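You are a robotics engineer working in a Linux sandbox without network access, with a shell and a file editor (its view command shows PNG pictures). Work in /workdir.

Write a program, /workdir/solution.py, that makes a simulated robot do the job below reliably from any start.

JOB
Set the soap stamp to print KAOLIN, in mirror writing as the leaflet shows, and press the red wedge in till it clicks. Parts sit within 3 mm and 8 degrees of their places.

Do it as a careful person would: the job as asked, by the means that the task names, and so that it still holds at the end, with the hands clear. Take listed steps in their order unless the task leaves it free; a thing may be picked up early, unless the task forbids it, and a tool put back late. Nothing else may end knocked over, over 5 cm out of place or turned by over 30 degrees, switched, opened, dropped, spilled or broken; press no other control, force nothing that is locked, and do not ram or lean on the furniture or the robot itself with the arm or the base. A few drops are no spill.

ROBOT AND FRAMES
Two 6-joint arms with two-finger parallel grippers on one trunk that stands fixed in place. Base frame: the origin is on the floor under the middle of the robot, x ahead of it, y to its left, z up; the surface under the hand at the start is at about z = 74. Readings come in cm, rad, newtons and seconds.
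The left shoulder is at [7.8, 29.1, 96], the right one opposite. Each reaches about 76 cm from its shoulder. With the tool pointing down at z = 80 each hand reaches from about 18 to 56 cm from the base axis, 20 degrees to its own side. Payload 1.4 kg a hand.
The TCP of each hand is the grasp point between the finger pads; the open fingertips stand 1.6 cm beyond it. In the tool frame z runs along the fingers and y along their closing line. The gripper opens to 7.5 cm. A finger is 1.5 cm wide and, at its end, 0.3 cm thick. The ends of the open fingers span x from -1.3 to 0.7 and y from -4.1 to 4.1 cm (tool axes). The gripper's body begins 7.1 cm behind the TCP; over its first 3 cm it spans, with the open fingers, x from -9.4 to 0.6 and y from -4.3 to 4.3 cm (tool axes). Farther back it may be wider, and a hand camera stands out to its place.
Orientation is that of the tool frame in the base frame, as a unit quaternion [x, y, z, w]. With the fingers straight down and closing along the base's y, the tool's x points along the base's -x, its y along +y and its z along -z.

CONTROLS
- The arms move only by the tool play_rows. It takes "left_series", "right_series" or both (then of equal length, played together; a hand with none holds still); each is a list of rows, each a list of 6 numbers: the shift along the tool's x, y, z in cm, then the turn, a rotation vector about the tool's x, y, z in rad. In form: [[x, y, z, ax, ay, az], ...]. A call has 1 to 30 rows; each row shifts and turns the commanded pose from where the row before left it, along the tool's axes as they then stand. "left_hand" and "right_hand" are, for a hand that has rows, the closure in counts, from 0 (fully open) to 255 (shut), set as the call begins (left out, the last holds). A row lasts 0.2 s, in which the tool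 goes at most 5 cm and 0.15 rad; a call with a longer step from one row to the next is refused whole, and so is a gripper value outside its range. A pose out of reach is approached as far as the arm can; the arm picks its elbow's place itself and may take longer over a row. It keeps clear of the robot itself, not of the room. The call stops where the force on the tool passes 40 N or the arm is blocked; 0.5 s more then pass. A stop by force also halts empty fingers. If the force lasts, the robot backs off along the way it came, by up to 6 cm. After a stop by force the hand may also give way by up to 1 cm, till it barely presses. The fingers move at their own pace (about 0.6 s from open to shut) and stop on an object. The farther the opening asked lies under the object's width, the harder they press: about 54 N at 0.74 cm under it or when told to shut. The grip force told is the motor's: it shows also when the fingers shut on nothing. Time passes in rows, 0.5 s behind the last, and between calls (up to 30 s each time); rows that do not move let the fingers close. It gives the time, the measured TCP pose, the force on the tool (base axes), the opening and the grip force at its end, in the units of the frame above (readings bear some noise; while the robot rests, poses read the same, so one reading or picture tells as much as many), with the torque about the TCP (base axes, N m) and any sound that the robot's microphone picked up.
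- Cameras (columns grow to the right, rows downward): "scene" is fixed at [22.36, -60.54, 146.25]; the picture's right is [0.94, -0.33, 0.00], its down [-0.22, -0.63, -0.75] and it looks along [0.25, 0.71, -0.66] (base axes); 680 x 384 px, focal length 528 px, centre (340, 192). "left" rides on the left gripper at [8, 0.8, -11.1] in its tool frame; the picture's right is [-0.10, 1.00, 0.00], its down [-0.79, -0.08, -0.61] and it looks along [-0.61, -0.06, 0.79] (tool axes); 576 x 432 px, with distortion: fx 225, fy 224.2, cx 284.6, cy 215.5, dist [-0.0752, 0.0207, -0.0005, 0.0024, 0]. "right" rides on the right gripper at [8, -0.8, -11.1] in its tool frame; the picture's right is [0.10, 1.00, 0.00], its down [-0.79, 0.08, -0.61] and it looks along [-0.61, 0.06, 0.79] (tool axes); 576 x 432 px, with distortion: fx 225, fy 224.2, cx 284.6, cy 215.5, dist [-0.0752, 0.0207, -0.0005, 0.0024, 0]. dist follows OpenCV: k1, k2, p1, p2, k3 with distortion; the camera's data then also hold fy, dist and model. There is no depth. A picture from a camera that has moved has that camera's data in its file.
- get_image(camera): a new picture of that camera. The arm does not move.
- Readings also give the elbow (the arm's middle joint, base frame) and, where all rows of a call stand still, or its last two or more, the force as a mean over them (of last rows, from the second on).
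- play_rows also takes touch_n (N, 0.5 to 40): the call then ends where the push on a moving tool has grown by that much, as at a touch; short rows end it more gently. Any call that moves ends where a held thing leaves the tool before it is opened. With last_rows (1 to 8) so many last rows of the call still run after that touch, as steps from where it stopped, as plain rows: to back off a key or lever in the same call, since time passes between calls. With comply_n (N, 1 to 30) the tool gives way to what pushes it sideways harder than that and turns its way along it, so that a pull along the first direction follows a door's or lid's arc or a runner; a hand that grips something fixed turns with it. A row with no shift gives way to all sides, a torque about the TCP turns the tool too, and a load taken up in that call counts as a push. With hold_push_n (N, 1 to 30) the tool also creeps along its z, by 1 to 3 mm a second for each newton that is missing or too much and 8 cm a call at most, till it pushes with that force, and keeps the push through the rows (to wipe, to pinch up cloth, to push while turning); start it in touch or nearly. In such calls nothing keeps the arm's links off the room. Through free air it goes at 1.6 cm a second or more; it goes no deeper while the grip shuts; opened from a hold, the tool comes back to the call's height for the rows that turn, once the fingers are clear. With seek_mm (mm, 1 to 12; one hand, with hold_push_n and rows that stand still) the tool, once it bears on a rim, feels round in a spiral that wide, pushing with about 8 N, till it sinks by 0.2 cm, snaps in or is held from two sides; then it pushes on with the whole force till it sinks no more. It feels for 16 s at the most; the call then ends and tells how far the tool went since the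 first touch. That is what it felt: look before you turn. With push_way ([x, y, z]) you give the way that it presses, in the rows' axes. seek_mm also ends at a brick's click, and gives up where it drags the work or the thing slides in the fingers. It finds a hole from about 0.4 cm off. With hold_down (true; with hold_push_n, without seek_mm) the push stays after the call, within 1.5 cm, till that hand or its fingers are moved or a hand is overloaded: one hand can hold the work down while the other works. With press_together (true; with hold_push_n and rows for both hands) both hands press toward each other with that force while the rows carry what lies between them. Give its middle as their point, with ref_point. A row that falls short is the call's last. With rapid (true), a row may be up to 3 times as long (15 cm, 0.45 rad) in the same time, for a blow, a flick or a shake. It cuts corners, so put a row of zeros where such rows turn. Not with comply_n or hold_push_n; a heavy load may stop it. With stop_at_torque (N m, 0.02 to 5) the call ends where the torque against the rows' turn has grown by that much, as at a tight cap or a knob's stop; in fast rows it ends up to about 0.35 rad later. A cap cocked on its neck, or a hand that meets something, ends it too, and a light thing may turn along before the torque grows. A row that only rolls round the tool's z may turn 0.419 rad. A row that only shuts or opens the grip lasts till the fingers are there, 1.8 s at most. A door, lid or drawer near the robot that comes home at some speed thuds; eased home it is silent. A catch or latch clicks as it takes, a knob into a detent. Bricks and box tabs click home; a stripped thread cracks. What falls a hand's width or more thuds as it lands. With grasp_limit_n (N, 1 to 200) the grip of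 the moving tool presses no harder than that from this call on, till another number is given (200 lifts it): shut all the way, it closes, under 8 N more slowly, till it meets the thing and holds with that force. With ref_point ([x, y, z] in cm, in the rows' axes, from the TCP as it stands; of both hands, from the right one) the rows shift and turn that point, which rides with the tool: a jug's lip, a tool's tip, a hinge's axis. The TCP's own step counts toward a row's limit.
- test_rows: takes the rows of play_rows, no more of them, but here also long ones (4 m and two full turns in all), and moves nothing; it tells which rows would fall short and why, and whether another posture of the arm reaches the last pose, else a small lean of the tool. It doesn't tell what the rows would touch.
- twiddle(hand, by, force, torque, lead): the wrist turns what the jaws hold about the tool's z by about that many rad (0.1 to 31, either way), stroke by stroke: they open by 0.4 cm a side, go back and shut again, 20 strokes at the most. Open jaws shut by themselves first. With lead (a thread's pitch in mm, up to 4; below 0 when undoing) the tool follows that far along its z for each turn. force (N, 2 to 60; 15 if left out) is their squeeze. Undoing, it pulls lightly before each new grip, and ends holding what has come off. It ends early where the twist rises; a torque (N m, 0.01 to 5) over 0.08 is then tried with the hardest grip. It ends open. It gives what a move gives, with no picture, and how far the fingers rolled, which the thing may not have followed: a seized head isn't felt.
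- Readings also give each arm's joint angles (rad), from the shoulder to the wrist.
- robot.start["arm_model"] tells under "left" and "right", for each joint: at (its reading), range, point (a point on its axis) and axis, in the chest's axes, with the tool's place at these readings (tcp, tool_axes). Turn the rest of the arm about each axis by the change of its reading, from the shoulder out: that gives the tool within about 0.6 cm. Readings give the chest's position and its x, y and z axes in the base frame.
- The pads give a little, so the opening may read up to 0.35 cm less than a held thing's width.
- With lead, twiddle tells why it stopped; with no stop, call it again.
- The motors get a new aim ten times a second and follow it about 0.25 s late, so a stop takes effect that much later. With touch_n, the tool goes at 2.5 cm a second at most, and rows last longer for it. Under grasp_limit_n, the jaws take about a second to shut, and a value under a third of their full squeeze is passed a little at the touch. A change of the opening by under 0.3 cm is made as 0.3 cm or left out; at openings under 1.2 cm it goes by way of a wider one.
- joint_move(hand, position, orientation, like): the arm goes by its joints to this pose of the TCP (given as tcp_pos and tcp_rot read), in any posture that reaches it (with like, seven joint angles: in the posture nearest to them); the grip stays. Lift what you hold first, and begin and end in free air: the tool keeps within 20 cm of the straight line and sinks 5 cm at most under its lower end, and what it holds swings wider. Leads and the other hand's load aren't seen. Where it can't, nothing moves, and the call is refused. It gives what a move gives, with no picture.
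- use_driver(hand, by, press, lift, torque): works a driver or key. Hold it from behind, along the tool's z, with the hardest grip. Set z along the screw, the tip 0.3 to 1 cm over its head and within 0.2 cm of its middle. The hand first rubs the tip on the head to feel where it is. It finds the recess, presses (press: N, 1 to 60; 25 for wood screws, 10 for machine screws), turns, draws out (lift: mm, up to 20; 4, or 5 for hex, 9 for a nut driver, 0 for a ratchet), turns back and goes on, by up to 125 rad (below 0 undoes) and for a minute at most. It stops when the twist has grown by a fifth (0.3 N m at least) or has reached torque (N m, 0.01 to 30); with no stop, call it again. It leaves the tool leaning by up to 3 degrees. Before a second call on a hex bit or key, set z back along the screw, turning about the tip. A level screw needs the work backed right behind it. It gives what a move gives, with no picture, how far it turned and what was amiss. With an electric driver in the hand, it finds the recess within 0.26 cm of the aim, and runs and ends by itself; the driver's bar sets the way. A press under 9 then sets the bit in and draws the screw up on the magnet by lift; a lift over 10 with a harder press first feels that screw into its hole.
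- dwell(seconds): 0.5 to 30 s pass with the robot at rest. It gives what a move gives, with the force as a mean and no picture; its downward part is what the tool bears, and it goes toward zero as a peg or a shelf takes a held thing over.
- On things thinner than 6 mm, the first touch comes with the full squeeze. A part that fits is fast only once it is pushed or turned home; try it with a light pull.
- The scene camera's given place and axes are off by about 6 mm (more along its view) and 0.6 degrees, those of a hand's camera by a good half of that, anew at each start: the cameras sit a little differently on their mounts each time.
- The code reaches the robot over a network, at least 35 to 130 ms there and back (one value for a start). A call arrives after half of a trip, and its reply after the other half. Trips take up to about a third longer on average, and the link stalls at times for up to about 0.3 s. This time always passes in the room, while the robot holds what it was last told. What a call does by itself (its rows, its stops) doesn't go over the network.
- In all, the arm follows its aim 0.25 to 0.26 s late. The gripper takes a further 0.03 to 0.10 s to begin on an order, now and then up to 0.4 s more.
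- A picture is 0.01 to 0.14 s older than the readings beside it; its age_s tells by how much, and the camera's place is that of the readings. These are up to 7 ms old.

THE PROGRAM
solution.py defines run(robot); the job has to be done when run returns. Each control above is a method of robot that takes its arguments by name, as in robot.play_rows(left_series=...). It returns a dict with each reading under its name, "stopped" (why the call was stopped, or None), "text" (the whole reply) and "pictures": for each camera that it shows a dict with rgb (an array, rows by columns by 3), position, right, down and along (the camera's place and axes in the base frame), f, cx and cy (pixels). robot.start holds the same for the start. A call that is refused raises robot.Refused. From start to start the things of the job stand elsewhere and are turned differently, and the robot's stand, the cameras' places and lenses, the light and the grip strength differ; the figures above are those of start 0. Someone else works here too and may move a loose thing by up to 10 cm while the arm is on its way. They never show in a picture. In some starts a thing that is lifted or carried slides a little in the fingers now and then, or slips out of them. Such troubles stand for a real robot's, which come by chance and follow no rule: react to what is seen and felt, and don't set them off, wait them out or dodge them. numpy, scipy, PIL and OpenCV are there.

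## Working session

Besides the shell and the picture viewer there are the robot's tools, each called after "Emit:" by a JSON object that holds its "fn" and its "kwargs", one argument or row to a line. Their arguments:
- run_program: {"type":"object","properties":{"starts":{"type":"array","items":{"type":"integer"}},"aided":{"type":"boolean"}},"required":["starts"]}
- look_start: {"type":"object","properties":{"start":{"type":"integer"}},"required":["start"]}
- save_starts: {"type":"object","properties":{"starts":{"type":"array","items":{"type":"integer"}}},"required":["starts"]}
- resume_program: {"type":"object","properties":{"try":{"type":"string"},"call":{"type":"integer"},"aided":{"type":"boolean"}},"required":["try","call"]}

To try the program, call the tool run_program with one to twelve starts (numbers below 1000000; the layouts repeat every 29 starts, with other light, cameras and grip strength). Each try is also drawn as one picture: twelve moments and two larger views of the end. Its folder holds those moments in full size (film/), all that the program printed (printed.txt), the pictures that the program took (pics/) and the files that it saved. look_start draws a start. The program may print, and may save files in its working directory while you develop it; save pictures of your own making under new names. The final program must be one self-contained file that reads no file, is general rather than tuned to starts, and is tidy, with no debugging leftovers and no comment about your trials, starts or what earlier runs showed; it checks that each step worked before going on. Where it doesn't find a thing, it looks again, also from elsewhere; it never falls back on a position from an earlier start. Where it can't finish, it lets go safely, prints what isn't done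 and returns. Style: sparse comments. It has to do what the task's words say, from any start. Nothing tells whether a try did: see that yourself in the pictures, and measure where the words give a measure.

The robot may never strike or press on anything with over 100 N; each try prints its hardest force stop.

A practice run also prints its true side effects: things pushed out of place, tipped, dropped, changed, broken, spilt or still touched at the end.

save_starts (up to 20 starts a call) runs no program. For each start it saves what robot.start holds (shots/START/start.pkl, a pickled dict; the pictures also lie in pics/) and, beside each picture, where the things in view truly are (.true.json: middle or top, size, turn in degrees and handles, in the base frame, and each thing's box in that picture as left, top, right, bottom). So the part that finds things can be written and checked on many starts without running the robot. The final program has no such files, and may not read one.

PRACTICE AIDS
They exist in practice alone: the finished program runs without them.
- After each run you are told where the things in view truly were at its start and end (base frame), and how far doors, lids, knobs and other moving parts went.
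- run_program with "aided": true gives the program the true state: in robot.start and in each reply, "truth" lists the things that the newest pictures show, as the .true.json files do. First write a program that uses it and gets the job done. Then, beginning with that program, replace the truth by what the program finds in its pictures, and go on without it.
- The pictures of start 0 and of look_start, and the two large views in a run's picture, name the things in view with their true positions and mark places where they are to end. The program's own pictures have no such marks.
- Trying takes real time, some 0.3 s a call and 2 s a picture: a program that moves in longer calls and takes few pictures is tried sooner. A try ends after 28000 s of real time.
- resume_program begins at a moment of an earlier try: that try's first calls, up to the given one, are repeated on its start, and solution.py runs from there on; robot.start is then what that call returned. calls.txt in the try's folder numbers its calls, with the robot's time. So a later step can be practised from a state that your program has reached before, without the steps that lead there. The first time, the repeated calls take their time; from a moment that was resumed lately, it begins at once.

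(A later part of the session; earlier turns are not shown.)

```bash
cd /workdir && cat src/p3_world.py
```

```text
# ---------------------------------------------------------------- what is known

TABLE_Z = 74.0


class Belief:
    """A joint Gaussian over named vectors."""

    def __init__(self):
        self.mean, self.covariance, self.index = np.zeros(0), np.zeros((0, 0)), {}

    def __getitem__(self, key):
        return self.mean[self.index[key]]

    def reset(self, key, spread, mean=0.0):
        if key not in self.index:
            self.index[key] = len(self.mean) + np.arange(len(spread))
            self.mean, self.covariance = (np.pad(a, (0, len(spread))) for a in (self.mean, self.covariance))
        self.loosen(key, spread, keep=0)
        self.mean[self.index[key]] = mean

    def loosen(self, key, spread, keep=1.0):
        i = self.index[key]
        self.mean[i] *= keep
        self.covariance[i] *= keep
        self.covariance[:, i] *= keep
        self.covariance[i, i] += np.square(spread)

    def update(self, keys, residual, noise, gate=26):
        """Pulls residual() toward zero, unless it is too far off to be believed."""
        i = np.concatenate([self.index[key] for key in keys])
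        mean = self.mean[i]

        def residual_at(x):
            self.mean[i] = x
            return residual()

        H, r = jacobian(residual_at, mean), residual_at(mean)
        S = H @ self.covariance[np.ix_(i, i)] @ H.T + noise
        if r @ np.linalg.solve(S, r) > gate:
            return False
        gain = self.covariance[:, i] @ H.T @ inv(S)
        self.mean -= gain @ r
        self.covariance -= gain @ S @ gain.T
        return True


@lru_cache(64)
def levers(q):
    """How far the hand's weight hangs out from each joint."""
    return -jacobian(lambda x: apply(forward(np.zeros(3), x), (-4, 0, -12)), np.array(q))[2]


# What lies between an arm's readings and its true pose: spread and mean.
ARM_ERRORS = {
    "zero": ([0.002, 0.003, 0.004, 0.022, 0.026, 0.04], [0, 0, 0.005, 0, 0, 0]),
    "sag": ([0, 1e-4, 5e-5, 7e-4, 22e-4, 0], [0, 2e-4, 0, 7e-4, 20e-4, 0]),
    "play": ([0.0015], [0.004]),
    "drift": ([0.001, 0.001, 0.001, 0.004, 0.004, 0.004], 0),
    "stand": ([0.3, 0.3, 0.3, 0.008, 0.008, 0.008], 0),
    "mount": ([0.35, 0.35, 0.35, 0.003, 0.003, 0.003], 0),
    "range": ([0.009, 0.007], [0, -0.005]),
}


class Limb:
    """One arm's readings, and the true poses that follow from them."""

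    def __init__(self, hand, start, belief):
        self.hand, self.belief = hand, belief
        self.keys = [(hand, kind) for kind in ARM_ERRORS]
        for key, (spread, mean) in zip(self.keys, ARM_ERRORS.values()):
            belief.reset(key, spread, mean)
        model = start["arm_model"][hand]
        self.base = np.r_[model["point"][0][:2], model["point"][1][2]] + start["chest position"]
        self.sense, self.finger_fits, self.shift, self.blurs = 0, 0, np.zeros(3), [0.6]
        self.read(start)
        self.mount = inv(self.read_pose) @ View(start["pictures"][hand]).read_pose
        self.last_look = self.joints

    def read(self, reply):
        self.read_pose = pose(self.shift + reply[f"{self.hand}_tcp_pos"],
                              Rotation.from_quat(reply[f"{self.hand}_tcp_rot"]).as_matrix())
        self.joints = inverse(self.base, self.read_pose)
        self.opening = reply[f"{self.hand}_gripper_width"]

    def error(self, kind):
        return self.belief[self.hand, kind]

    def slack(self, q, sense):
        """True joints less read joints; sense is the way the base joint last turned."""
        slack = self.error("zero") + self.error("drift") + self.error("sag") * levers(tuple(q))
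        slack[0] -= self.error("play")[0] * sense
        return slack

    def stand(self):
        return pose(self.base) @ step(self.error("stand")) @ pose(-self.base)

    def tool(self, q=None, sense=None):
        q, sense = (self.joints, self.sense) if q is None else (q, sense)
        return self.stand() @ forward(self.base, q + self.slack(q, sense))

    def camera(self, q=None, sense=None):
        return self.tool(q, sense) @ self.lens()

    def lens(self):
        return self.mount @ step(self.error("mount"))

    def joints_for(self, T, sense=0):
        """The readings at which the tool truly has this pose, or these poses close to each other."""
        q = inverse(self.base, inv(self.stand()) @ T, LEAST_BEND)
        return q - self.slack(q.reshape(-1, 6)[-1], sense)

    def begin_look(self, view):
        """A picture tells the pose more finely than the readings do, so these are shifted to agree."""
        seen = view.read_pose @ inv(self.mount)
        self.shift = self.shift + (seen - self.read_pose)[:3, 3]
        self.read_pose, self.joints = seen, inverse(self.base, seen)
        keep = 0.85 * np.exp(-norm(self.joints - self.last_look) / 0.5)
        self.belief.loosen((self.hand, "drift"), np.multiply(ARM_ERRORS["drift"][0], np.sqrt(1 - keep ** 2)), keep)
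        self.belief.loosen((self.hand, "zero"), np.multiply(ARM_ERRORS["zero"][0], 0.03))
        self.last_look = self.joints

    def see_fingers(self, view):
        fit = fit_fingers(view, inv(self.lens()), self.opening)
        if fit.cost < 0.2:
            self.finger_fits += self.belief.update(
                [(self.hand, "mount")], lambda: step_between(fit.pose, inv(self.lens()))[:3], 0.07 ** 2 * np.eye(3))

    def hide_hand(self, view):
        for side in (-1, 1):
            for piece in finger_pieces(self.opening, side):
                view.cover(view.hidden, apply(inv(self.lens()), piece), 3)
        row, column = int(view.centre[1] + 0.2 * view.focal[1]), int(view.centre[0])
        view.hidden[row:, column - 200:column + 200] = 1


def resting(name, M):
    """M set flat on the table, on the face that it is nearest to lying on."""
    axis = 2 if name == HOLDER else abs(M[2, :3]).argmax()
    up = M[:3, axis] * np.sign(M[2, axis])
    R = Rotation.align_vectors([UP], [up])[0].as_matrix() @ M[:3, :3]
    return pose((*M[:2, 3], TABLE_Z + (0 if name == HOLDER else SIZE[name][axis] / 2)), R)


def upright(M):
    return M[2, 2] > 0.5


def flipped_like(name, M, like):
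    return M @ spin(np.pi) if name in SYMMETRIC and np.trace(M[:3, :2].T @ like[:3, :2]) < 0 else M


def prior_of(spread):
    return np.diag(np.array(spread) ** -2.0)


def turned_prior(prior, M):
    """A prior given in the table's axes, in those of a part at M."""
    R = np.kron(np.eye(2), M[:3, :3])
    return R.T @ prior @ R


@dataclass
class Part:
    parent: str
    anchor: np.ndarray
    seen_from: float = np.inf


ON_TABLE = np.array([3, 3, 0.01, 0.003, 0.003, 0.3])
FALLEN_SPREAD = np.array([0.4, 0.4, 0.01, 0.003, 0.003, 0.1])
IN_HAND = np.array([0.15, 0.02, 0.15, 0.015, 0.03, 0.01])
IN_HOLDER = np.array([0.15, 0.04, 0.02, 0.01, 0.01, 0.02])
SLID = np.array([0.3, 0.02, 0.4, 0.03, 0.2, 0.02])
ASKEW = np.array([0.3, 0.1, 0.3, 0.2, 0.2, 0.2])
NUDGED = np.array([0.15, 0.15, 0, 0, 0, 0.02])
# What a fit is off by: a share of its range, then its pose.
FIT_NOISE = {TABLE: (0.016, [0.025, 0.025, 0.02, 0.02, 0.02, 0.014]),
             HAND: (0.04, [0.03, 0.03, 0.03, 0.04, 0.04, 0.03]),
             HOLDER: (0.016, [0.03, 0.02, 0.03, 0.02, 0.015, 0.008])}
BLOCK_PRIOR = prior_of([1, 1, 1, 0.07, 0.07, 0.5])
FALLEN_PRIOR = prior_of([1, 1, 0.1, 0.02, 0.02, 0.5])
HOLDER_PRIOR = prior_of([1, 1, 1, 0.07, 0.07, 0.2])
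HELD_PRIOR = prior_of([0.4, 0.4, 0.4, 0.1, 0.1, 0.1])
POSTURES = [turn(deg(axis)) for axis in ((0, 0, 0), (180, 0, 0), (90, 0, 0), (-90, 0, 0), (0, 90, 0), (0, -90, 0))]
WORK_AREA = (np.array([48.0, 8.0]), np.array([29.0, 42.0]))


class World:
    """Where the parts and the hands truly are, from all pictures so far."""

    def __init__(self, start):
        self.belief = Belief()
        self.limbs = {hand: Limb(hand, start, self.belief) for hand in HANDS}
        self.parts, self.last_place = {}, {}
        self.spots, self.view, self.holder_due = [], None, False
        self.clutter = Clutter()

    def put(self, name, parent, anchor, spread):
        self.parts[name] = Part(parent, anchor, self.parts[name].seen_from if name in self.parts else np.inf)
        self.belief.reset(name, spread)

    def forget(self, name):
        self.last_place[name] = self.place(name)[:2, 3]
        del self.parts[name]

    def attach(self, limb, name):
        """The fingers centre the block between them and, unless they hold its edges, square it up."""
        M = inv(limb.tool()) @ self.place(name)
        axis, R = abs(M[1, :3]).argmax(), np.eye(3)
        if limb.opening < SIZE[name][axis] + 0.05:
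            R = Rotation.align_vectors([(0, np.sign(M[1, axis]), 0)], [M[:3, axis]])[0].as_matrix()
        self.put(name, limb.hand, pose(M[:3, 3] * (1, 0, 1), R @ M[:3, :3]), IN_HAND)

    def detach(self, name, parent):
        M = self.place(name)
        if parent == TABLE:
            self.put(name, TABLE, resting(name, M), ON_TABLE)
        else:
            self.put(name, HOLDER, flipped_like(name, slot(name), inv(self.place(HOLDER)) @ M), IN_HOLDER)

    def on(self, parent):
        if parent == HOLDER and HOLDER not in self.parts:
            return []
        return [name for name, part in self.parts.items() if part.parent == parent and name != HOLDER]

    def excess(self, name):
        """How far a part in the holder stands toward the red end from its place."""
        return max(self.local(name)[0, 3] - slot(name)[0, 3], 0)

    def row_excess(self, name):
        return sum(self.excess(other) for other in ORDER[:ORDER.index(name)][-1:])

    def local(self, name):
        x, anchor = self.belief[name], self.parts[name].anchor
        return pose(anchor[:3, 3] + x[:3], turn(x[3:]) @ anchor[:3, :3])

    def place(self, name):
        parent = self.parts[name].parent
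        if parent == TABLE:
            return self.local(name)
        return (self.place(HOLDER) if parent == HOLDER else self.limbs[parent].tool()) @ self.local(name)

    def strays(self):
        """Small things on the open table that have no name yet."""
        spots = [xy for xy in self.spots if np.all(abs(xy - WORK_AREA[0]) < WORK_AREA[1] - (3, 0))
                 and self.clutter.distance(np.array([(*xy, TABLE_Z + 2)]))[0] > 1
                 and self.clutter.bare_share(xy, 2.5, 4) > 0.6]
        if HOLDER in self.parts:
            holder = inv(self.place(HOLDER))
            spots = [xy for xy in spots if np.any(abs(apply(holder, (*xy, TABLE_Z))[:2]) > BASE_HALF + 0.5)]
        return spots

    def expected(self, limb, name):
        return inv(limb.camera()) @ self.place(name)

    def weigh(self, limb, name, fit):
        standing = self.parts[name].parent == TABLE and upright(self.parts[name].anchor)
        kind = int(name == HOLDER)
        ranging, spread = FIT_NOISE[HOLDER if kind else TABLE if standing else HAND]
        ray = np.r_[inv(fit.pose)[:3, 3] - kind * RIM * UP, 0, 0, 0]
        noise = inv(fit.information) * (1 + 3 * kind) + np.outer(ray, ray) * ranging ** 2 + np.diag(spread) ** 2

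        def residual():
            M = flipped_like(name, self.expected(limb, name), fit.pose)
            return step_between(fit.pose, M) - fit.offset - limb.error("range")[kind] * ray * norm(ray) / 28

        return self.belief.update(limb.keys + [name], residual, noise)

    def weigh_moved(self, limb, name, fit, spread):
        """As weigh, but where the fit is too far off, the part may have moved by this much."""
        if self.weigh(limb, name, fit):
            return True
        self.belief.loosen(name, spread)
        return self.weigh(limb, name, fit)

    def note(self, limb, name, fit):
        """Takes in a part seen on the table; a far sighting doesn't overrule a nearer one."""
        distance, known = norm(fit.pose[:3, 3]), self.parts.get(name)
        if known and (known.parent != TABLE or not upright(known.anchor)):
            return False
        M = resting(name, limb.camera() @ fit.pose)
        if known:
            M = flipped_like(name, M, self.place(name))
        if not (known and self.weigh(limb, name, fit)):
            if known and np.all(abs(step_between(M, self.place(name))) < 8 * NUDGED + 0.1):
                return distance < 30 and self.weigh_moved(limb, name, fit, 3 * NUDGED)
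            rivals = [other for other in self.on(TABLE) if norm(self.place(other)[:2, 3] - M[:2, 3]) < 1.3]
            rivals = set(rivals + [name] * bool(known))
            if distance > 30 and any(self.parts[other].seen_from < distance for other in rivals):
                return False
            for other in rivals - {name}:
                self.forget(other)
            self.put(name, TABLE, M, ON_TABLE)
            if not self.weigh(limb, name, fit):
                self.forget(name)
                return False
        self.parts[name].seen_from = min(self.parts[name].seen_from, distance)
        return True

    def covered(self, view, camera, names, grow=2):
        mask = view.hidden.copy()
        for name in names:
            corners = apply(inv(camera) @ self.place(name), outline(name))
            if corners[:, 2].min() > 2:
                view.cover(mask, corners, grow)
        return mask

    def in_front(self, limb, name, others):
        return [other for other in others if norm(apply(self.expected(limb, other), shoulder(other) * UP))
                < norm(self.expected(limb, name)[:3, 3]) and other != name]

    def see_held(self, view, limb, name):
        self.belief.loosen(name, SLID / 10)
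        mask = np.zeros_like(view.hidden)
        for other in self.in_front(limb, name, self.on(HOLDER)):
            view.cover(mask, apply(self.expected(limb, other), outline(other)), 3)
        patch = Patch(view, name, self.expected(limb, name), 16, mask, HAND)
        for sunk in (0, 0.4, 0.8):
            fit = patch.fit(name, inv(limb.camera()) @ raised(self.place(name), -sunk), HELD_PRIOR, 10)
            if fit.cost < 0.22:
                return (self.weigh_moved(limb, name, fit, SLID)
                        or (fit.cost < 0.13 and self.weigh_moved(limb, name, fit, ASKEW)))
        return False

    def track(self, limb, name, setting):
        """Whether a known block on the table shows in the last picture, however flat the view of it."""
        if name not in self.parts:
            return False
        view, camera = self.view, limb.camera()
        mask = self.covered(view, camera, self.in_front(limb, name, self.on(TABLE)))
        patch = Patch(view, name, self.expected(limb, name), 12, mask, setting)
        guesses = [inv(camera) @ raised(self.place(name), height) for height in (0, -0.35, 0.35)]
        fit = min((patch.fit(name, guess, HELD_PRIOR, 10) for guess in guesses), key=lambda fit: fit.cost)
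        if fit.cost < 0.25 and self.weigh_moved(limb, name, fit, NUDGED):
            return True
        if upright(self.place(name)):
            return False
        guess, overlap = Silhouette(view, name, guesses[0], mask).match(guesses[0])
        fit = Patch(view, name, guess, 12, mask, setting).fit(name, guess, HELD_PRIOR, 10)
        return overlap > 0.6 and fit.cost < 0.2 and self.weigh_moved(limb, name, fit, 5 * NUDGED)

    def see_seated(self, limb, name):
        """Whether the last picture shows the letter in its place in the row, the right way up."""
        view, M, top = self.view, self.expected(limb, HOLDER) @ slot(name), SIZE[name][2] / 2 * UP
        if not view.free(view.project(apply(M, outline(name)[4:]))).all() or inv(M)[2, 3] < 0.45 * norm(M[:3, 3]):
            return False
        found, score = letter_in_row(view, name, M)
        if score < 0.65 or (name not in SYMMETRIC and score < letter_in_row(view, name, found @ spin(np.pi))[1]):
            return False
        direction = apply(found, top) / norm(apply(found, top))
        for _ in range(2):
            if self.belief.update(limb.keys + [name, HOLDER], lambda: np.cross(
                    apply(self.expected(limb, name), top), direction), 0.07 ** 2 * np.eye(3)):
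                return True
            self.belief.loosen(name, (0.4, 0, 0, 0, 0, 0))
        return False

    def sighting(self, limb):
        return self.view, limb, limb.joints, limb.sense

    def see_fallen(self, name, xy, sightings):
        """Tells from several pictures on which face the part lies at xy, if it is there."""
        others = [other for other in self.on(TABLE) + [HOLDER] * (HOLDER in self.parts) if other != name]
        looks = []
        for view, limb, q, sense in sightings:
            camera = limb.camera(q, sense)
            mask, M = self.covered(view, camera, others), inv(camera) @ pose((*xy, TABLE_Z + 1))
            if view.free(view.project(apply(M, outline(name))), mask).sum() > 5:
                looks.append((camera, Silhouette(view, name, M, mask), Patch(view, name, M, 16, mask)))
        looks = [look for look in looks if look[1].area > 1.2]
        if not looks:
            return False

        def matched(M):
            poses, overlaps = [], []
            for camera, silhouette, _ in looks:
                seen, overlap = silhouette.match(inv(camera) @ M)
                ray = camera[:3, :3] @ seen[:3, 3]
                poses.append(pose(camera[:3, 3] + ray * (M[2, 3] - camera[2, 3]) / ray[2], M[:3, :3]))
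                overlaps.append(overlap)
            return np.mean(overlaps) - 0.3 * np.var(poses, 0).sum(), poses

        def drawn(overlap, poses):
            fits = [patch.fit(name, inv(camera) @ M, turned_prior(FALLEN_PRIOR, M))
                    for M, (camera, _, patch) in zip(poses, looks)]
            score = np.mean([np.log(fit.total + 1) + 2 * min(fit.cost, 0.5) for fit in fits]) - 5 * overlap
            return score, resting(name, looks[-1][0] @ fits[-1].pose)

        guesses = [matched(resting(name, pose((*xy, 0)) @ spin(yaw) @ pose(R=R)))
                   for R in POSTURES for yaw in deg(np.arange(0, 360, 10))]
        likely = []
        for overlap, poses in sorted(guesses, key=lambda guess: -guess[0]):
            turns = [turn_of(inv(poses[0]) @ flipped_like(name, other[0], poses[0])) for _, other in likely]
            if overlap > 0.7 and len(likely) < 12 and all(norm(t) > 0.5 for t in turns):
                likely.append((overlap, poses))
        if not likely:
            return False
        M = min((drawn(*guess) for guess in likely), key=lambda entry: entry[0])[1]
        self.put(name, TABLE, M, FALLEN_SPREAD)
        self.spots = [spot for spot in self.spots if norm(spot - M[:2, 3]) > 2]
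        return True

    def see_holder(self, view, limb, search):
        mask = self.covered(view, limb.camera(), self.on(HOLDER) + self.on(TABLE))
        self.holder_due = False
        if HOLDER in self.parts and norm(self.expected(limb, HOLDER)[:3, 3]) < 50:
            M = self.expected(limb, HOLDER)
            if view.free(view.project(apply(M, outline(HOLDER)))).sum() > 1:
                fit = fit_holder(view, M, HOLDER_PRIOR, mask)
                self.holder_due = fit.total > 30
                if fit.cost < 0.3 and self.weigh(limb, HOLDER, fit):
                    return True
                if fit.cost < 0.15 and self.holder_due and norm(M[:3, 3]) < 30:
                    return self.weigh_moved(limb, HOLDER, fit, 3 * NUDGED)
        if not search:
            return False
        guess, score = holder_guess(view, inv(limb.camera()) @ pose((*WORK_AREA[0], TABLE_Z)), WORK_AREA[1])
        if score < (0.35 if any(part.parent == HOLDER for part in self.parts.values()) else 0.6):
            return False
        fit = fit_holder(view, guess, HOLDER_PRIOR, view.hidden)
        return fit.cost < 0.3 and stripe_shown(view, fit.pose) and self.note(limb, HOLDER, fit)

    def see_blocks(self, view, limb, middle, half):
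        mask = self.covered(view, limb.camera(), [HOLDER] * (HOLDER in self.parts) + self.on(HOLDER))
        camera = limb.camera()

        def plain(xy):
            """Whether a block there would show well."""
            M = pose((*xy, TABLE_Z + 1.2))
            pixels = view.project(apply(inv(camera) @ M, outline(WEDGE)))
            away = camera[:3, 3] - M[:3, 3]
            return (norm(away) < 46 and away[2] > np.sin(deg(36)) * norm(away) and view.free(pixels, mask).all()
                    and np.all(abs(xy - middle) < half))

        level = inv(camera) @ pose((*middle, TABLE_Z + 1.2))
        spots = [(camera @ M)[:2, 3] for M in block_spots(view, level, half, mask)]
        due = [self.place(name)[:2, 3] for name in self.on(TABLE)]
        due = [xy for xy in due if plain(xy) and all(norm(xy - spot) > 1.5 for spot in spots)]
        self.spots = [xy for xy in self.spots if not plain(xy) and all(norm(xy - spot) > 2 for spot in spots)]
        seen = set()
        for xy in filter(plain, spots + due):
            hints = [(name, self.expected(limb, name)) for name in self.on(TABLE) if norm(self.place(name)[:2, 3] - xy) < 1.5]
            if any(not upright(self.place(name)) for name, _ in hints):
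                continue
            found = identify(view, inv(camera) @ pose((*xy, TABLE_Z + 1.2)), BLOCK_PRIOR, mask, hints)
            if found and found[0] not in seen and self.note(limb, *found):
                seen.add(found[0])
                if len(limb.blurs) < 30:
                    name, fit = found
                    limb.blurs.append(Patch(view, name, fit.pose, 7, mask).best_blur(name, fit.pose))
        known = [self.place(name)[:2, 3] for name in self.on(TABLE)]
        spots = [xy for xy in spots if HOLDER in self.parts and coloured(view, inv(camera) @ pose((*xy, TABLE_Z + 1.2)))]
        self.spots = [xy for xy in self.spots + spots if all(norm(xy - other) > 2 for other in known)]
        return seen

    def observe(self, hand, picture, area=None, holder_wanted=False):
        """Takes in a picture and tells which parts it showed; area is where to look for loose blocks."""
        limb = self.limbs[hand]
        view = View(picture, np.median(limb.blurs))
        limb.begin_look(view)
        if limb.opening > FULL_OPENING - 0.3 and limb.finger_fits < 4:
            limb.see_fingers(view)
        limb.hide_hand(view)
        seen = {name for name in self.on(hand) if self.see_held(view, limb, name)}
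        view.hidden = self.covered(view, limb.camera(), self.on(hand), 3)
        if self.see_holder(view, limb, holder_wanted or HOLDER not in self.parts):
            seen.add(HOLDER)
        if area is not None:
            seen |= self.see_blocks(view, limb, *area)
            parts = self.covered(view, limb.camera(), seen - set(self.on(hand)), 4) > view.hidden
            self.clutter.add(view, limb, parts, [self.place(name)[:2, 3] for name in seen])
        self.view = view
        return seen


class Clutter:
    """How high other things may stand: a place is free where the table was seen through it."""

    ORIGIN, SHAPE = np.array([10.0, -60.0, TABLE_Z]), (80, 135, 36)
    UNSEEN, LOW, EDGE, LEAN = 18.0, 3.0, 23.0, 2.2

    def __init__(self):
        self.cells = np.moveaxis(np.indices(self.SHAPE[:2]), 0, -1) + self.ORIGIN[:2]
        self.heights = self.UNSEEN + np.maximum(self.cells[..., 0] - 68, 0)
        self.near_parts = np.zeros(self.SHAPE[:2], bool)
        self.waiting, self.distances = [], None

    def add(self, view, limb, parts, places):
        for xy in places:
            self.near_parts |= norm(self.cells - xy, axis=-1) < 14
        brassy, ruddy = cv2.blur(view.brassy, (5, 5)), cv2.blur(view.ruddy, (5, 5))
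        table = (brassy > -0.09) & (brassy < 0.15) & (ruddy > -0.05) & (ruddy < 0.12) & (view.image[..., 1] > 0.3)
        table = cv2.morphologyEx((table & (view.hidden == 0)).astype(np.uint8), cv2.MORPH_OPEN, np.ones((5, 5)))
        _, labels, stats, _ = cv2.connectedComponentsWithStats(table)
        table = (table > 0) & (stats[labels, cv2.CC_STAT_AREA] > 12000)
        blocked = cv2.dilate((~(table | parts)).astype(np.uint8), np.ones((3, 3)))
        self.waiting.append((view, blocked, limb, limb.joints, limb.sense))

    def carve(self):
        """Done as late as can be, when the cameras' poses are known best."""
        levels = np.arange(26)
        voxels = np.moveaxis(np.indices((*self.SHAPE[:2], len(levels))), 0, -1) + self.ORIGIN
        for view, blocked, limb, q, sense in self.waiting:
            camera = limb.camera(q, sense)
            points = apply(inv(camera), voxels)
            distance = norm(points, axis=-1)
            free = (view.free(view.project(points), blocked) & (points[..., 2] > 0.45 * distance)
                    & (camera[2, 3] - voxels[..., 2] > 0.45 * distance))
            free = free[..., :-1] & free[..., 1:]
            self.heights = np.minimum(self.heights, np.where(free.any(-1), free.argmax(-1), np.inf))
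        self.waiting = []
        # Polished things mirror the table, so away from the parts anything at all counts as tall.
        heights = np.where(self.near_parts | (self.heights < 2), self.heights, np.maximum(self.heights, self.UNSEEN))
        heights = np.minimum(heights, self.leaflets(heights > self.LOW))
        heights[(heights <= self.LOW) | (self.cells[..., 0] < self.EDGE)] = 0
        self.distances = ndimage.distance_transform_edt(np.arange(self.SHAPE[2]) >= heights[..., None])

    def leaflets(self, tall):
        """Long straight things at the back are leaflets, and those lean away."""
        lines = [cv2.line(np.zeros((13, 27), np.uint8), (0, k), (26, 12 - k), 1) for k in range(13)]
        back = (tall & (self.cells[..., 0] > 55)).astype(np.uint8)
        straight = np.max([cv2.morphologyEx(back, cv2.MORPH_OPEN, line) for line in lines], 0)
        straight = cv2.dilate(straight, np.ones((3, 5))) & back
        return np.where(straight, 1 + self.LEAN * np.cumsum(straight, 0), np.inf)

    def distance(self, points):
        if self.waiting:
            self.carve()
        return ndimage.map_coordinates(self.distances, np.moveaxis(points - self.ORIGIN, -1, 0),
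                                       order=1, mode="nearest") - 0.5

    def bare_share(self, xy, inner, outer):
        if self.waiting:
            self.carve()
        away = norm(self.cells - xy, axis=-1)
        return np.mean(self.heights[(away >= inner) & (away < outer)] <= 1)
```

```bash
cd /workdir && cat src/p4_plan.py src/p5_motion.py
```

```text
# ---------------------------------------------------------------- planning

# Balls round the gripper, wrist and camera, with room to spare: x, y, z in the tool, and radius.
HAND_BALLS = np.array([(x, y, -8.3, 2.1) for x in np.linspace(-8.5, -0.3, 4) for y in np.linspace(-3.4, 3.4, 4)]
                      + [(-4.4, 0, z, 5.4) for z in (-13, -17, -21, -25)]
                      + [(x, y, z, 2.05) for x, z in ((9.65, -11.3), (7.75, -12.7)) for y in (-1.3, 1.3)]
                      + [(4.5, 0, -13, 3.0)])
FOREARM_RADIUS = 4.5
FIXED_BOXES = [(pose((0, 0, TABLE_Z - 50)), (200, 200, 50)), (pose((0, 0, 0)), (16.3, 70, 84.5)),
               (pose((0, 0, 0)), (12, 70, 130))]
TILTS = deg([-12, 0, 10, 20, 30, 38, 44])
FAR_TILTS = deg([44, 48, 50, 52])
TIPPING = deg([(44, -36), (-34, 46), (44, -30), (-30, 44)])
OPEN_BY, CONTACT_GRID = 1.3, 0.04
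LOOK_RISE, SLOT_RISE, CARRY_RISE = 5.0, 3.6, 6.5
ROOMY, TIGHT, STRETCHED = 1.8, 1.0, 0.2
LIFT = np.array([0, -1, 0, 1, 0, 0])
SKEWS = deg([-15, 15, -30, 30, 45])
# Poses high over everything, for the left hand: position, yaw and tilt.
PARK = ((28, 42, 98), 0, 9)
SURVEY = (((31, 24, 96), 0, 5), ((32, 4, 96), -25, 5), ((48, 6, 96), -15, 20), ((47, 28, 96), 5, 15))


def high_pose(hand, position, yaw, tilt):
    return pose(np.multiply(position, (1, SIDE[hand], 1)), facing(deg(yaw) * SIDE[hand], deg(tilt)))


@lru_cache(None)
def hand_balls(opening):
    heights, backs, thicknesses = np.transpose(FINGER_CUTS)
    fingers = [(x, side * (opening / 2 + np.interp(h, heights, thicknesses)), TIP - h, 0.25 + 0.08 * h)
               for h in (0, 0.7, 1.4, 2.2, 3.2, 4.7, 6.5) for side in (-1, 1)
               for x in np.linspace(np.interp(h, heights, backs), FINGER_FRONT, 3 + int(h / 2))]
    return np.r_[HAND_BALLS, fingers]


def box_of(name, M):
    if name == HOLDER:
        return M, (*BASE_HALF, RIM)
    return M, SIZE[name] / 2


def box_distances(boxes, points):
    frames, halves = np.array([inv(M) for M, _ in boxes]), np.array([half for _, half in boxes])
    beyond = abs(points @ frames[:, :3, :3].transpose(0, 2, 1) + frames[:, None, :3, 3]) - halves[:, None]
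    return (norm(np.maximum(beyond, 0), axis=-1) + np.minimum(beyond.max(-1), 0)).min(0)


@lru_cache(None)
def finger_contact(tilt, depth):
    """Where a finger's face lies within depth of its lowest point, and the TCP's height over that point."""
    heights, backs, _ = np.transpose(FINGER_CUTS)
    x, h = np.meshgrid(np.arange(FINGER_FRONT, -4, -CONTACT_GRID), np.arange(0, 3, CONTACT_GRID))
    points = np.stack([x, 0 * x, TIP - h], -1)[x > np.interp(h, heights, backs)] @ facing(0, tilt).T
    lowest = points[:, 2].min()
    return points[points[:, 2] < lowest + depth, 0], -lowest


@dataclass
class Grip:
    hand: str
    tool: np.ndarray
    width: float
    merit: float
    goal: np.ndarray = None


def grip_on(hand, name, M, yaw, tilt, tip_height, shun=0):
    """A grip across a block at M, in its frame; the fingers don't overhang the side opposite to shun."""
    level = pose(M[:3, 3]) @ spin(yaw)
    corners = apply(inv(level) @ M, solid(name)[0])
    low, high = corners.min(0), corners.max(0)
    width = np.ptp(apply(inv(level) @ M, outline(name))[:, 1])
    xs, tcp_height = finger_contact(tilt, round(high[2] - low[2] - tip_height, 1))
    offset = -xs.mean()
    if shun:
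        offset = shun * max(shun * offset, 0.12 - high[0] - (shun * xs).min())
    area = np.sum(abs(xs + offset) < high[0]) * CONTACT_GRID ** 2
    tool = inv(M) @ level @ pose((offset, 0, low[2] + tip_height + tcp_height), facing(0, tilt))
    return Grip(hand, tool, width, 2 * min(area, 0.9) - 5 * (tilt - deg(12)) ** 2)


def level_heading(M):
    axis = M[:3, abs(M[2, :3]).argmin()]
    return np.arctan2(axis[1], axis[0])


def best_of(grips):
    return max((grip for grip in grips if grip.merit > -np.inf), key=lambda grip: grip.merit, default=None)


class Planner:
    def __init__(self, world):
        self.world = world
        self.random = np.random.default_rng(0)
        self.whim = 0.0

    def boxes(self, hand, ignore=()):
        world = self.world
        parked = high_pose(HANDS[hand == HANDS[0]], *PARK)
        boxes = FIXED_BOXES + [(parked @ pose((0.5, 0, -15)), (11, 6.5, 17))]
        boxes += [(pose((*xy, TABLE_Z + 1.2)), (0.9, 0.9, 1.2)) for xy in world.strays()]
        names = world.on(TABLE) + world.on(HOLDER) + [HOLDER] * (HOLDER in world.parts)
        return boxes + [box_of(name, world.place(name)) for name in names if name not in ignore]

    def clearance(self, poses, balls, boxes):
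        points = (balls[:, :3] @ poses[:, :3, :3].transpose(0, 2, 1) + poses[:, None, :3, 3]).reshape(-1, 3)
        radii = np.tile(balls[:, 3], len(poses))
        return min((box_distances(boxes, points) - radii).min(),
                   (self.world.clutter.distance(points) - np.maximum(radii, 0.6)).min())

    def merit(self, hand, T, opening, boxes, rise=LOOK_RISE, least_room=TIGHT):
        """How comfortably the tool comes down to T."""
        poses = np.array([raised(T, height) for height in (rise + 1.5, rise / 2, 0)])
        limb = self.world.limbs[hand]
        if joint_room(inverse(limb.base, poses, LEAST_BEND)) < 0:
            return -np.inf
        q = limb.joints_for(poses)
        room, short = joint_room(q), norm((limb.tool(q[-1], 0) - T)[:3, 3])
        if room < least_room or short > 0.5:
            return -np.inf
        clear = min(self.clearance(poses, hand_balls(round(opening, 1)), boxes),
                    self.world.clutter.distance(forearm(limb.base, q[-1])).min() - FOREARM_RADIUS)
        if clear < 0:
            return -np.inf
        return 0.5 * min(room, 3) + 2 * min(clear, 0.6) - 5 * short + self.whim * self.random.normal()

    def insertions(self, name, holder, tilts=TILTS, least_room=TIGHT):
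        """The grips with which the part can be set into a holder at this pose."""
        grips, M = [], holder @ slot(name)
        for hand in HANDS:
            boxes = self.boxes(hand, [HOLDER, name] + self.world.on(HOLDER))
            for side, tilt in product((1, -1), tilts):
                grip = grip_on(hand, name, M, heading(M) + np.pi * (side < 0), tilt,
                               RIM - FLOOR + 0.22, side * (name != ORDER[0]))
                grip.merit += self.merit(hand, M @ grip.tool, grip.width + OPEN_BY, boxes, SLOT_RISE, least_room)
                grip.merit += 0.12 * side * slot(name)[0, 3]
                grip.goal = np.eye(4)
                grips += [grip] * bool(grip.merit > -np.inf)
        return grips

    def fetching(self, name, M, insertions, boxes):
        """The best grip that takes an upright block from M straight to its slot."""
        grips = []
        for grip, flip in product(insertions, (spin(0), spin(np.pi))[:1 + (name in SYMMETRIC)]):
            merit = self.merit(grip.hand, M @ flip @ grip.tool, grip.width + OPEN_BY, boxes[grip.hand])
            grips.append(Grip(grip.hand, flip @ grip.tool, grip.width, grip.merit + merit, flip))
        return best_of(grips)

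    def free_places(self, name, near):
        boxes = self.boxes(HANDS[0], [name])[len(FIXED_BOXES):]
        places = np.array([(x, y, TABLE_Z + 1) for x in range(28, 57, 3) for y in range(-21, 37, 3)], float)
        places = places[box_distances(boxes, places) > 4, :2]
        cost = norm(places - near, axis=1) + 1.5 * norm((places - (40, 0)) * (1, 0.5), axis=1)
        chosen = []
        for xy in places[np.argsort(cost + 10 * self.whim * self.random.normal(size=len(cost)))]:
            if all(norm(xy - other) > 5 for other in chosen) and self.world.clutter.bare_share(xy, 0, 4) == 1:
                chosen.append(xy)
        return chosen[:10]

    def loose_grips(self, name, M, tilts, boxes, skews=(0,), far=False):
        """The grips that can take the block off the table; a skew one holds it by two edges."""
        grips = []
        tip_height = max(0.4, M[2, 3] - lowest(name, M) + (0.15 if far else -0.3))
        for hand, quarter, skew, tilt in product(HANDS, range(4), skews, tilts):
            grip = grip_on(hand, name, M, level_heading(M) + quarter * np.pi / 2 + skew, tilt, tip_height)
            grip.merit += self.merit(hand, M @ grip.tool, grip.width + OPEN_BY, boxes[hand],
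                                     least_room=STRETCHED if far else TIGHT) - bool(skew)
            grips += [grip] * bool(grip.merit > -np.inf)
        return sorted(grips, key=lambda grip: -grip.merit)

    def set_down(self, name, grip, R, places, boxes, drop=0.0):
        """The grip with the best goal on the table for a block turned like R about any upright axis."""
        height = drop - lowest(name, pose(R=R))
        for xy in places:
            goals = [pose((*xy, TABLE_Z + height)) @ spin(yaw) @ pose(R=R) for yaw in deg(np.arange(0, 360, 30))]
            found = best_of(Grip(grip.hand, grip.tool, grip.width, grip.merit + self.merit(
                grip.hand, goal @ grip.tool, grip.width + OPEN_BY, boxes[grip.hand]), goal) for goal in goals)
            if found:
                return found

    def righting(self, name, M, places, boxes):
        """A grip and a goal that roll a fallen block a quarter turn toward upright."""
        for first, last in TIPPING:
            for grip in self.loose_grips(name, M, [first], boxes):
                axis = (M @ grip.tool)[:3, 1]
                R = turn(axis * (first - last)) @ M[:3, :3]
                found = R[2, 2] > M[2, 2] + 0.5 and self.set_down(name, grip, R, places, boxes)
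                if found:
                    return found

    def staging(self, M, grips, places, onward, boxes):
        """One of the grips, with a goal on the table from which onward() finds a way."""
        found = []
        for xy in places:
            for yaw in deg(np.arange(0, 360, 30)):
                goal = pose((*xy, M[2, 3])) @ spin(yaw) @ pose(R=M[:3, :3])
                there = best_of(Grip(grip.hand, grip.tool, grip.width, grip.merit + self.merit(
                    grip.hand, goal @ grip.tool, grip.width + OPEN_BY, boxes[grip.hand]), goal) for grip in grips)
                further = there and onward(goal)
                if further:
                    there.merit += further.merit
                    found.append(there)
            if len(found) > 5:
                break
        return best_of(found)

    def next_move(self, name):
        """A grip on the block, and whether it leads into the holder rather than back to the table."""
        world = self.world
        M, boxes = world.place(name), {hand: self.boxes(hand, [name]) for hand in HANDS}
        places = self.free_places(name, M[:2, 3])
        if upright(M):
            ways = (partial(self.fetching, name, insertions=self.insertions(name, world.place(HOLDER), *ease), boxes=boxes)
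                    for ease in ((TILTS[:4], ROOMY), (TILTS[:5], ROOMY), (TILTS, TIGHT)))
        else:
            ways = [partial(self.righting, name, places=places, boxes=boxes)]
        grips = self.loose_grips(name, M, TILTS, boxes)
        if not grips or grips[0].merit < 1.5:
            grips += self.loose_grips(name, M, TILTS, boxes, SKEWS)[:6]
        grips = grips or self.loose_grips(name, M, FAR_TILTS, boxes, (0, *SKEWS), far=True)[:6]
        for onward in ways:
            grip = onward(M)
            if grip:
                return grip, upright(M)
            grip = self.staging(M, grips, places, onward, boxes)
            if grip:
                return grip, False
        return None, False

    def handy(self, holder, tilts):
        """Whether the whole row can be set with ease into a holder at this pose."""
        return all(self.insertions(name, holder, tilts, ROOMY) for name in ORDER)

    def holder_grips(self, ignore):
        """Grips across the holder's base or, failing those, on an end wall of its empty channel."""
        M, grips = self.world.place(HOLDER), []
        holds = [(x, yaw, 2 * BASE_HALF[1], 0.9, FRAME_FOOT) for x in (-4.4, -2.2, 0, 2.2, 4.4) for yaw in (0, np.pi)]
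        if not self.world.on(HOLDER):
            holds += [(x * (FRAME_HALF[0] + MOUTH_HALF[0]) / 2, y * np.pi / 2, FRAME_HALF[0] - MOUTH_HALF[0], FLOOR + 0.1, RIM)
                      for x, y in product((-1, 1), repeat=2)]
        for hand in HANDS:
            boxes = self.boxes(hand, ignore)
            for (x, yaw, width, low, high), tilt in product(holds, TILTS):
                xs, tcp_height = finger_contact(tilt, round(high - low, 1))
                tool = pose((x, 0, 0)) @ spin(yaw) @ pose((-(xs.min() + xs.max()) / 2, 0, low + tcp_height), facing(0, tilt))
                merit = self.merit(hand, M @ tool, width + OPEN_BY, boxes, CARRY_RISE) + width - abs(x) / 2 - 3 * tilt ** 2
                if merit > -np.inf and self.clearance((M @ tool)[None], HAND_BALLS, [box_of(HOLDER, M)]) > 0:
                    grips.append(Grip(hand, tool, width, merit))
        return sorted(grips, key=lambda grip: -grip.merit)

    def carrying(self):
        """A grip and a goal that bring the holder, in a straight line, to a handy and open place."""
        world = self.world
        M, ignore = world.place(HOLDER), [HOLDER] + world.on(HOLDER)
        boxes = {hand: self.boxes(hand, ignore) for hand in HANDS}
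        body = np.array([(x, y, 1.3, 2.2) for x in np.linspace(-5.5, 5.5, 6) for y in (-1.5, 1.5)])
        goals = [pose((x - M[0, 3], y - M[1, 3], 0)) @ M @ spin(yaw)
                 for x, y, yaw in product(range(33, 52, 3), range(-21, 31, 3), deg(np.arange(-60, 61, 20)))]

        def appeal(goal):
            room = self.clearance(goal[None], body, boxes[HANDS[0]][len(FIXED_BOXES):])
            way = step_between(M, goal)
            if room < 1.5 or norm(way[:3]) < 6 or world.clutter.bare_share(goal[:2, 3], 0, 7) < 1:
                return -np.inf
            return min(room, 5) - 0.15 * norm(way[:3]) - abs(way[5]) - 0.2 * norm((goal[:2, 3] - (40, 0)) * (1, 0.3))

        def passable(grip, goal):
            A, B = raised(M @ grip.tool, CARRY_RISE), raised(goal @ grip.tool, CARRY_RISE)
            path = np.array([A @ step(step_between(A, B) * share) for share in np.linspace(0, 1, 15)])
            return (self.merit(grip.hand, goal @ grip.tool, grip.width + OPEN_BY, boxes[grip.hand], CARRY_RISE) > -np.inf
                    and joint_room(world.limbs[grip.hand].joints_for(path)) > TIGHT
                    and self.clearance(path, hand_balls(round(grip.width, 1)), boxes[grip.hand]) > 0
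                    and self.clearance(path @ inv(grip.tool), body, boxes[grip.hand]) > 0.5)

        ranked = sorted(((appeal(goal), k) for k, goal in enumerate(goals)), reverse=True)
        for grip, (merit, k) in product(self.holder_grips(ignore)[:6], ranked[:40]):
            if merit > -np.inf and passable(grip, goals[k]) and self.handy(goals[k], TILTS[1:4]):
                return Grip(grip.hand, grip.tool, grip.width, merit, goals[k])

    def unloading(self, limb, name):
        """A goal on the table for the block in the hand."""
        M, grip = self.world.place(name), Grip(limb.hand, inv(self.world.local(name)), limb.opening, 0)
        places, boxes = self.free_places(name, M[:2, 3]), {limb.hand: self.boxes(limb.hand)}
        for drop, R in product((0, 0.8), (resting(name, M)[:3, :3], M[:3, :3])):
            found = self.set_down(name, grip, R, places, boxes, drop)
            if found:
                return found

    def viewpoint(self, hand, point, distance, bearing=None):
        """A tool pose from which the camera looks at the point, if possible along this bearing."""
        limb, boxes = self.world.limbs[hand], self.boxes(hand)
        outward = np.arctan2(*(point[:2] - limb.base[:2])[::-1])
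        sight, best = turn([0, deg(-18), 0])[:, 2], (-np.inf, None)
        for yaw, tilt, extra in product(deg(np.arange(-120, 121, 30)), deg([0, 12, 24, 32]), (0, 6, 12)):
            R = facing(outward + yaw, tilt)
            T = pose(point - R @ (limb.mount[:3, 3] + (distance + extra) * sight), R)
            if bearing is None:
                astray = abs(yaw) / 4 + 2 * tilt
            else:
                astray = 2 * abs(wrap(outward + yaw - bearing)) + 2 * abs(tilt - deg(24))
            merit = self.merit(hand, T, limb.opening, boxes, 0) - astray - extra / 8
            if merit > best[0]:
                merit -= 4 * (self.world.clutter.distance(point - np.outer(range(4, distance), R @ sight)).min() < 0.5)
            if merit > best[0] and self.clearance(T[None], self.hand_and_load(limb), boxes) > 2:
                best = merit, T
        return best

    def hand_and_load(self, limb):
        loads = [np.c_[apply(self.world.local(name), outline(name)), np.full(8, 0.3)] for name in self.world.on(limb.hand)]
        return np.vstack([hand_balls(round(limb.opening, 1)), *loads])

    def hemmed_in(self, limb):
        """Whether the hand had better go straight up before it goes anywhere else."""
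        balls, boxes = self.hand_and_load(limb), self.boxes(limb.hand)
        here, above = (self.clearance(raised(limb.tool(), height)[None], balls, boxes) for height in (0, 3))
        return here < 0.8 and above > here + 0.2 and joint_room(limb.joints_for(raised(limb.tool(), 3))) > 0.3

    def lifts(self, limb, q):
        """Joints that hold the hand ever higher over where q has it."""
        T, found = forward(limb.base, q), [q]
        for height in (3, 6, 10, 15, 21):
            above = inverse(limb.base, raised(T, height))
            found.append(above if joint_room(above) > 0.5 else np.clip(found[-1] + 0.1 * LIFT, JOINT_LOW + 0.05, JOINT_HIGH - 0.05))
        return found

    def route(self, limb, goal):
        """Joint waypoints to the goal, as low as leaves the hand and its load clear."""
        balls, boxes = self.hand_and_load(limb), self.boxes(limb.hand)
        boxes[1:3] = [(M, np.subtract(half, 1.5)) for M, half in boxes[1:3]]

        def clear(a, b):
            path = np.linspace(a, b, 2 + int(abs(b - a)[:3].max() / 0.04 + abs(b - a)[3:].max() / 0.15))
            offset = limb.slack(b, 0)
            return self.clearance(np.array([limb.stand() @ forward(limb.base, q + offset) for q in path]), balls, boxes)

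        def legs(q):
            least = min(clear(q, q), 1.0) - 0.3
            return [(k, above, clear(q, above) - least) for k, above in enumerate(self.lifts(limb, q))]

        def direct(start, end):
            options = []
            for (up, a, first), (down, b, last) in sorted(product(legs(start), legs(end)), key=lambda p: p[0][0] + p[1][0]):
                options.append((min(first, last, clear(a, b) - 1.2), [a] * (up > 0) + [b] * (down > 0) + [end]))
                if options[-1][0] > 0:
                    break
            return max(options, key=lambda option: option[0])

        spare, waypoints = direct(limb.joints, goal)
        if spare < 0:
            hub = limb.joints_for(pose((34, 18 * SIDE[limb.hand], 98), facing(0, 0)))
            (first, there), (last, onward) = direct(limb.joints, hub), direct(hub, goal)
            if min(first, last) > spare + 0.2:
                spare, waypoints = min(first, last), there + onward
        return waypoints if spare > -0.8 else None


# ---------------------------------------------------------------- motion

class Setback(Exception):
    """A step didn't work; the job goes on from a fresh look."""


class Lost(Setback):
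    """A search of the whole table found nothing."""


# A joint starts to follow only once its command leads by this much.
FRICTION = np.array([10, 24, 20, 17, 17, 15]) * 1e-3
STIFFNESS = np.array([80, 80, 80, 10, 10, 10])
REACH = np.array([50, 50, 35, 25, 25, 20])
GRIP_FORCE, HOME_FORCE, MOST_FORCE = 22, 16, 33


class Arm:
    def __init__(self, robot, limb):
        self.robot, self.limb, self.hand = robot, limb, limb.hand
        self.reply = robot.start
        self.command = self.goal = None
        self.bias, self.lean, self.sag, self.learnt_at = np.zeros((4, 6))
        self.clicked = False

    def call(self, control, **arguments):
        self.reply = getattr(self.robot, control)(**arguments)
        self.limb.read(self.reply)
        for sound in re.findall("snap|click|pop", str(self.reply.get("heard", ""))):
            self.clicked = sound != "pop"

    def rows(self, rows, **options):
        """Whether all rows were played as given."""
        for k in range(0, len(rows), 30):
            self.call("play_rows", **{f"{self.hand}_series": np.round(rows[k:k + 30], 6).tolist()}, **options)
            if self.reply["stopped"] or "as far as the arm can" in self.reply["text"]:
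                return False
        return True

    def play(self, commands, **options):
        rows, at = [], self.command
        for T in commands:
            whole = step_between(at, T)
            for left in range(int(max(norm(whole[:3]) / 4, norm(whole[3:]) / 0.13)) + 1, 0, -1):
                rows.append(step_between(at, T) / left)
                at = at @ step(rows[-1])
        self.command = None
        if not self.rows(rows, **options):
            raise Setback(f"the {self.hand} arm stopped: {self.reply['stopped'] or 'out of reach'}")
        self.command = at

    def regain(self, height):
        """Rises out of any contact and makes the command known again."""
        goal = self.limb.read_pose[2, 3] + height
        for _ in range(8):
            if self.limb.read_pose[2, 3] >= goal:
                break
            self.rows([np.r_[self.limb.read_pose[2, :3] * 0.7, 0, 0, 0]] * 3)
        q = np.clip(self.limb.joints, JOINT_LOW + 0.02, JOINT_HIGH - 0.02)
        T = forward(self.limb.base, q)
        self.call("joint_move", hand=self.hand, position=T[:3, 3].tolist(), like=self.reply[f"{self.hand}_joint angles"],
                  orientation=Rotation.from_matrix(T[:3, :3]).as_quat().tolist())
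        self.command, self.goal = T, self.limb.joints
        self.lean, self.sag = np.zeros((2, 6))

    def give(self, q, point=(0, 0, 0)):
        """How far each joint yields to 1 N that pulls down at this point of the tool."""
        return -jacobian(lambda x: apply(forward(self.limb.base, x), point)[2] / 100, q) / STIFFNESS

    def drive(self, waypoints, pace, pause=0, load=(0, (0, 0, 0))):
        """Takes the joint readings through the waypoints, at pace cm a row; load is a weight and its place at the end."""
        commands = []
        if joint_room(np.array(waypoints)) < 0:
            raise Setback(f"the {self.hand} arm can't reach that far")
        for q in waypoints:
            move = q - self.goal
            lean = np.where(abs(move) > 0.003, np.sign(move), self.lean)
            path = np.linspace(self.goal, q, int(abs(move * REACH).max() / pace) + 2)
            commands += list(path[int(np.all(lean == self.lean)):] + lean * FRICTION)
            commands += commands[-1:] * pause
            self.goal, self.lean = q, lean
        commands += commands[-1:] * 2
        self.limb.sense = self.lean[0]
        sags = np.linspace(self.sag, load[0] * self.give(self.goal, load[1]), len(commands))
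        self.sag = sags[-1]
        self.play([forward(self.limb.base, q) for q in np.clip(commands + self.bias - sags, JOINT_LOW, JOINT_HIGH)])

    def line(self, A, B, pace=0.5, **load):
        """Moves the tool straight from where it was sent to, near the true pose A, to the true pose B."""
        whole = step_between(A, B)
        shares = np.linspace(0, 1, int(norm(whole[:3]) / 1.7) + 2)[1:]
        self.drive(self.limb.joints_for(np.array([A @ step(whole * s) for s in shares]), self.lean[0]), pace, **load)

    def rise(self, height):
        T = self.limb.tool(self.goal, self.lean[0])
        self.line(T, raised(T, height), 0.8)

    def relax(self):
        """Takes the push off whatever the hand bears on."""
        self.goal, self.lean = self.limb.joints, np.zeros(6)
        self.play([forward(self.limb.base, np.clip(self.goal + self.bias, JOINT_LOW, JOINT_HIGH))] * 3)

    def lower_to(self, height):
        """Brings a held block down till it stands, with the tool at about this height."""
        self.relax()
        self.rise(min(height - self.limb.tool()[2, 3], 0) - 0.1)
        self.relax()

    def approach(self, T, height=1.5, sense=1):
        """Comes down to the true pose T with every joint running the same way each time."""
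        above, goal = self.limb.joints_for(np.array([raised(T, height), T]), sense)
        way = np.where(abs(goal - above) > 0.003, np.sign(goal - above), 1)
        way[0] = sense
        self.drive([above, np.clip(above - 1.4 * way * FRICTION, JOINT_LOW, JOINT_HIGH), above, goal], 0.6)
        gain = 0.8 if norm(goal - self.learnt_at) > 0.3 else 0.5
        self.bias = np.clip(self.bias + gain * (goal - self.limb.joints), -0.04, 0.04)
        self.learnt_at = goal

    def open_to(self, width):
        self.play([self.command], **{f"{self.hand}_hand": round(255 * (1 - width / FULL_OPENING))})

    def squeeze(self, force=GRIP_FORCE):
        self.play([self.command] * 2, grasp_limit_n=force, **{f"{self.hand}_hand": 255})

    def press(self, opening):
        """Pushes straight down, ever harder, till a click is heard; lets go while it still pushes."""
        base = self.limb.base
        rest, per_newton = inverse(base, self.command), self.give(self.limb.joints)

        def push(*forces):
            self.play([forward(base, np.clip(rest + force * per_newton, JOINT_LOW, JOINT_HIGH)) for force in forces])

        for force in range(6, 40, 3):
            push(force - 1.5, force, force)
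            if norm(self.reply[f"{self.hand}_wrist_force"]) > (HOME_FORCE if self.clicked else MOST_FORCE):
                break
        push(*np.linspace(force, 2, 6))
        self.open_to(opening)
        push(0, 0)
```

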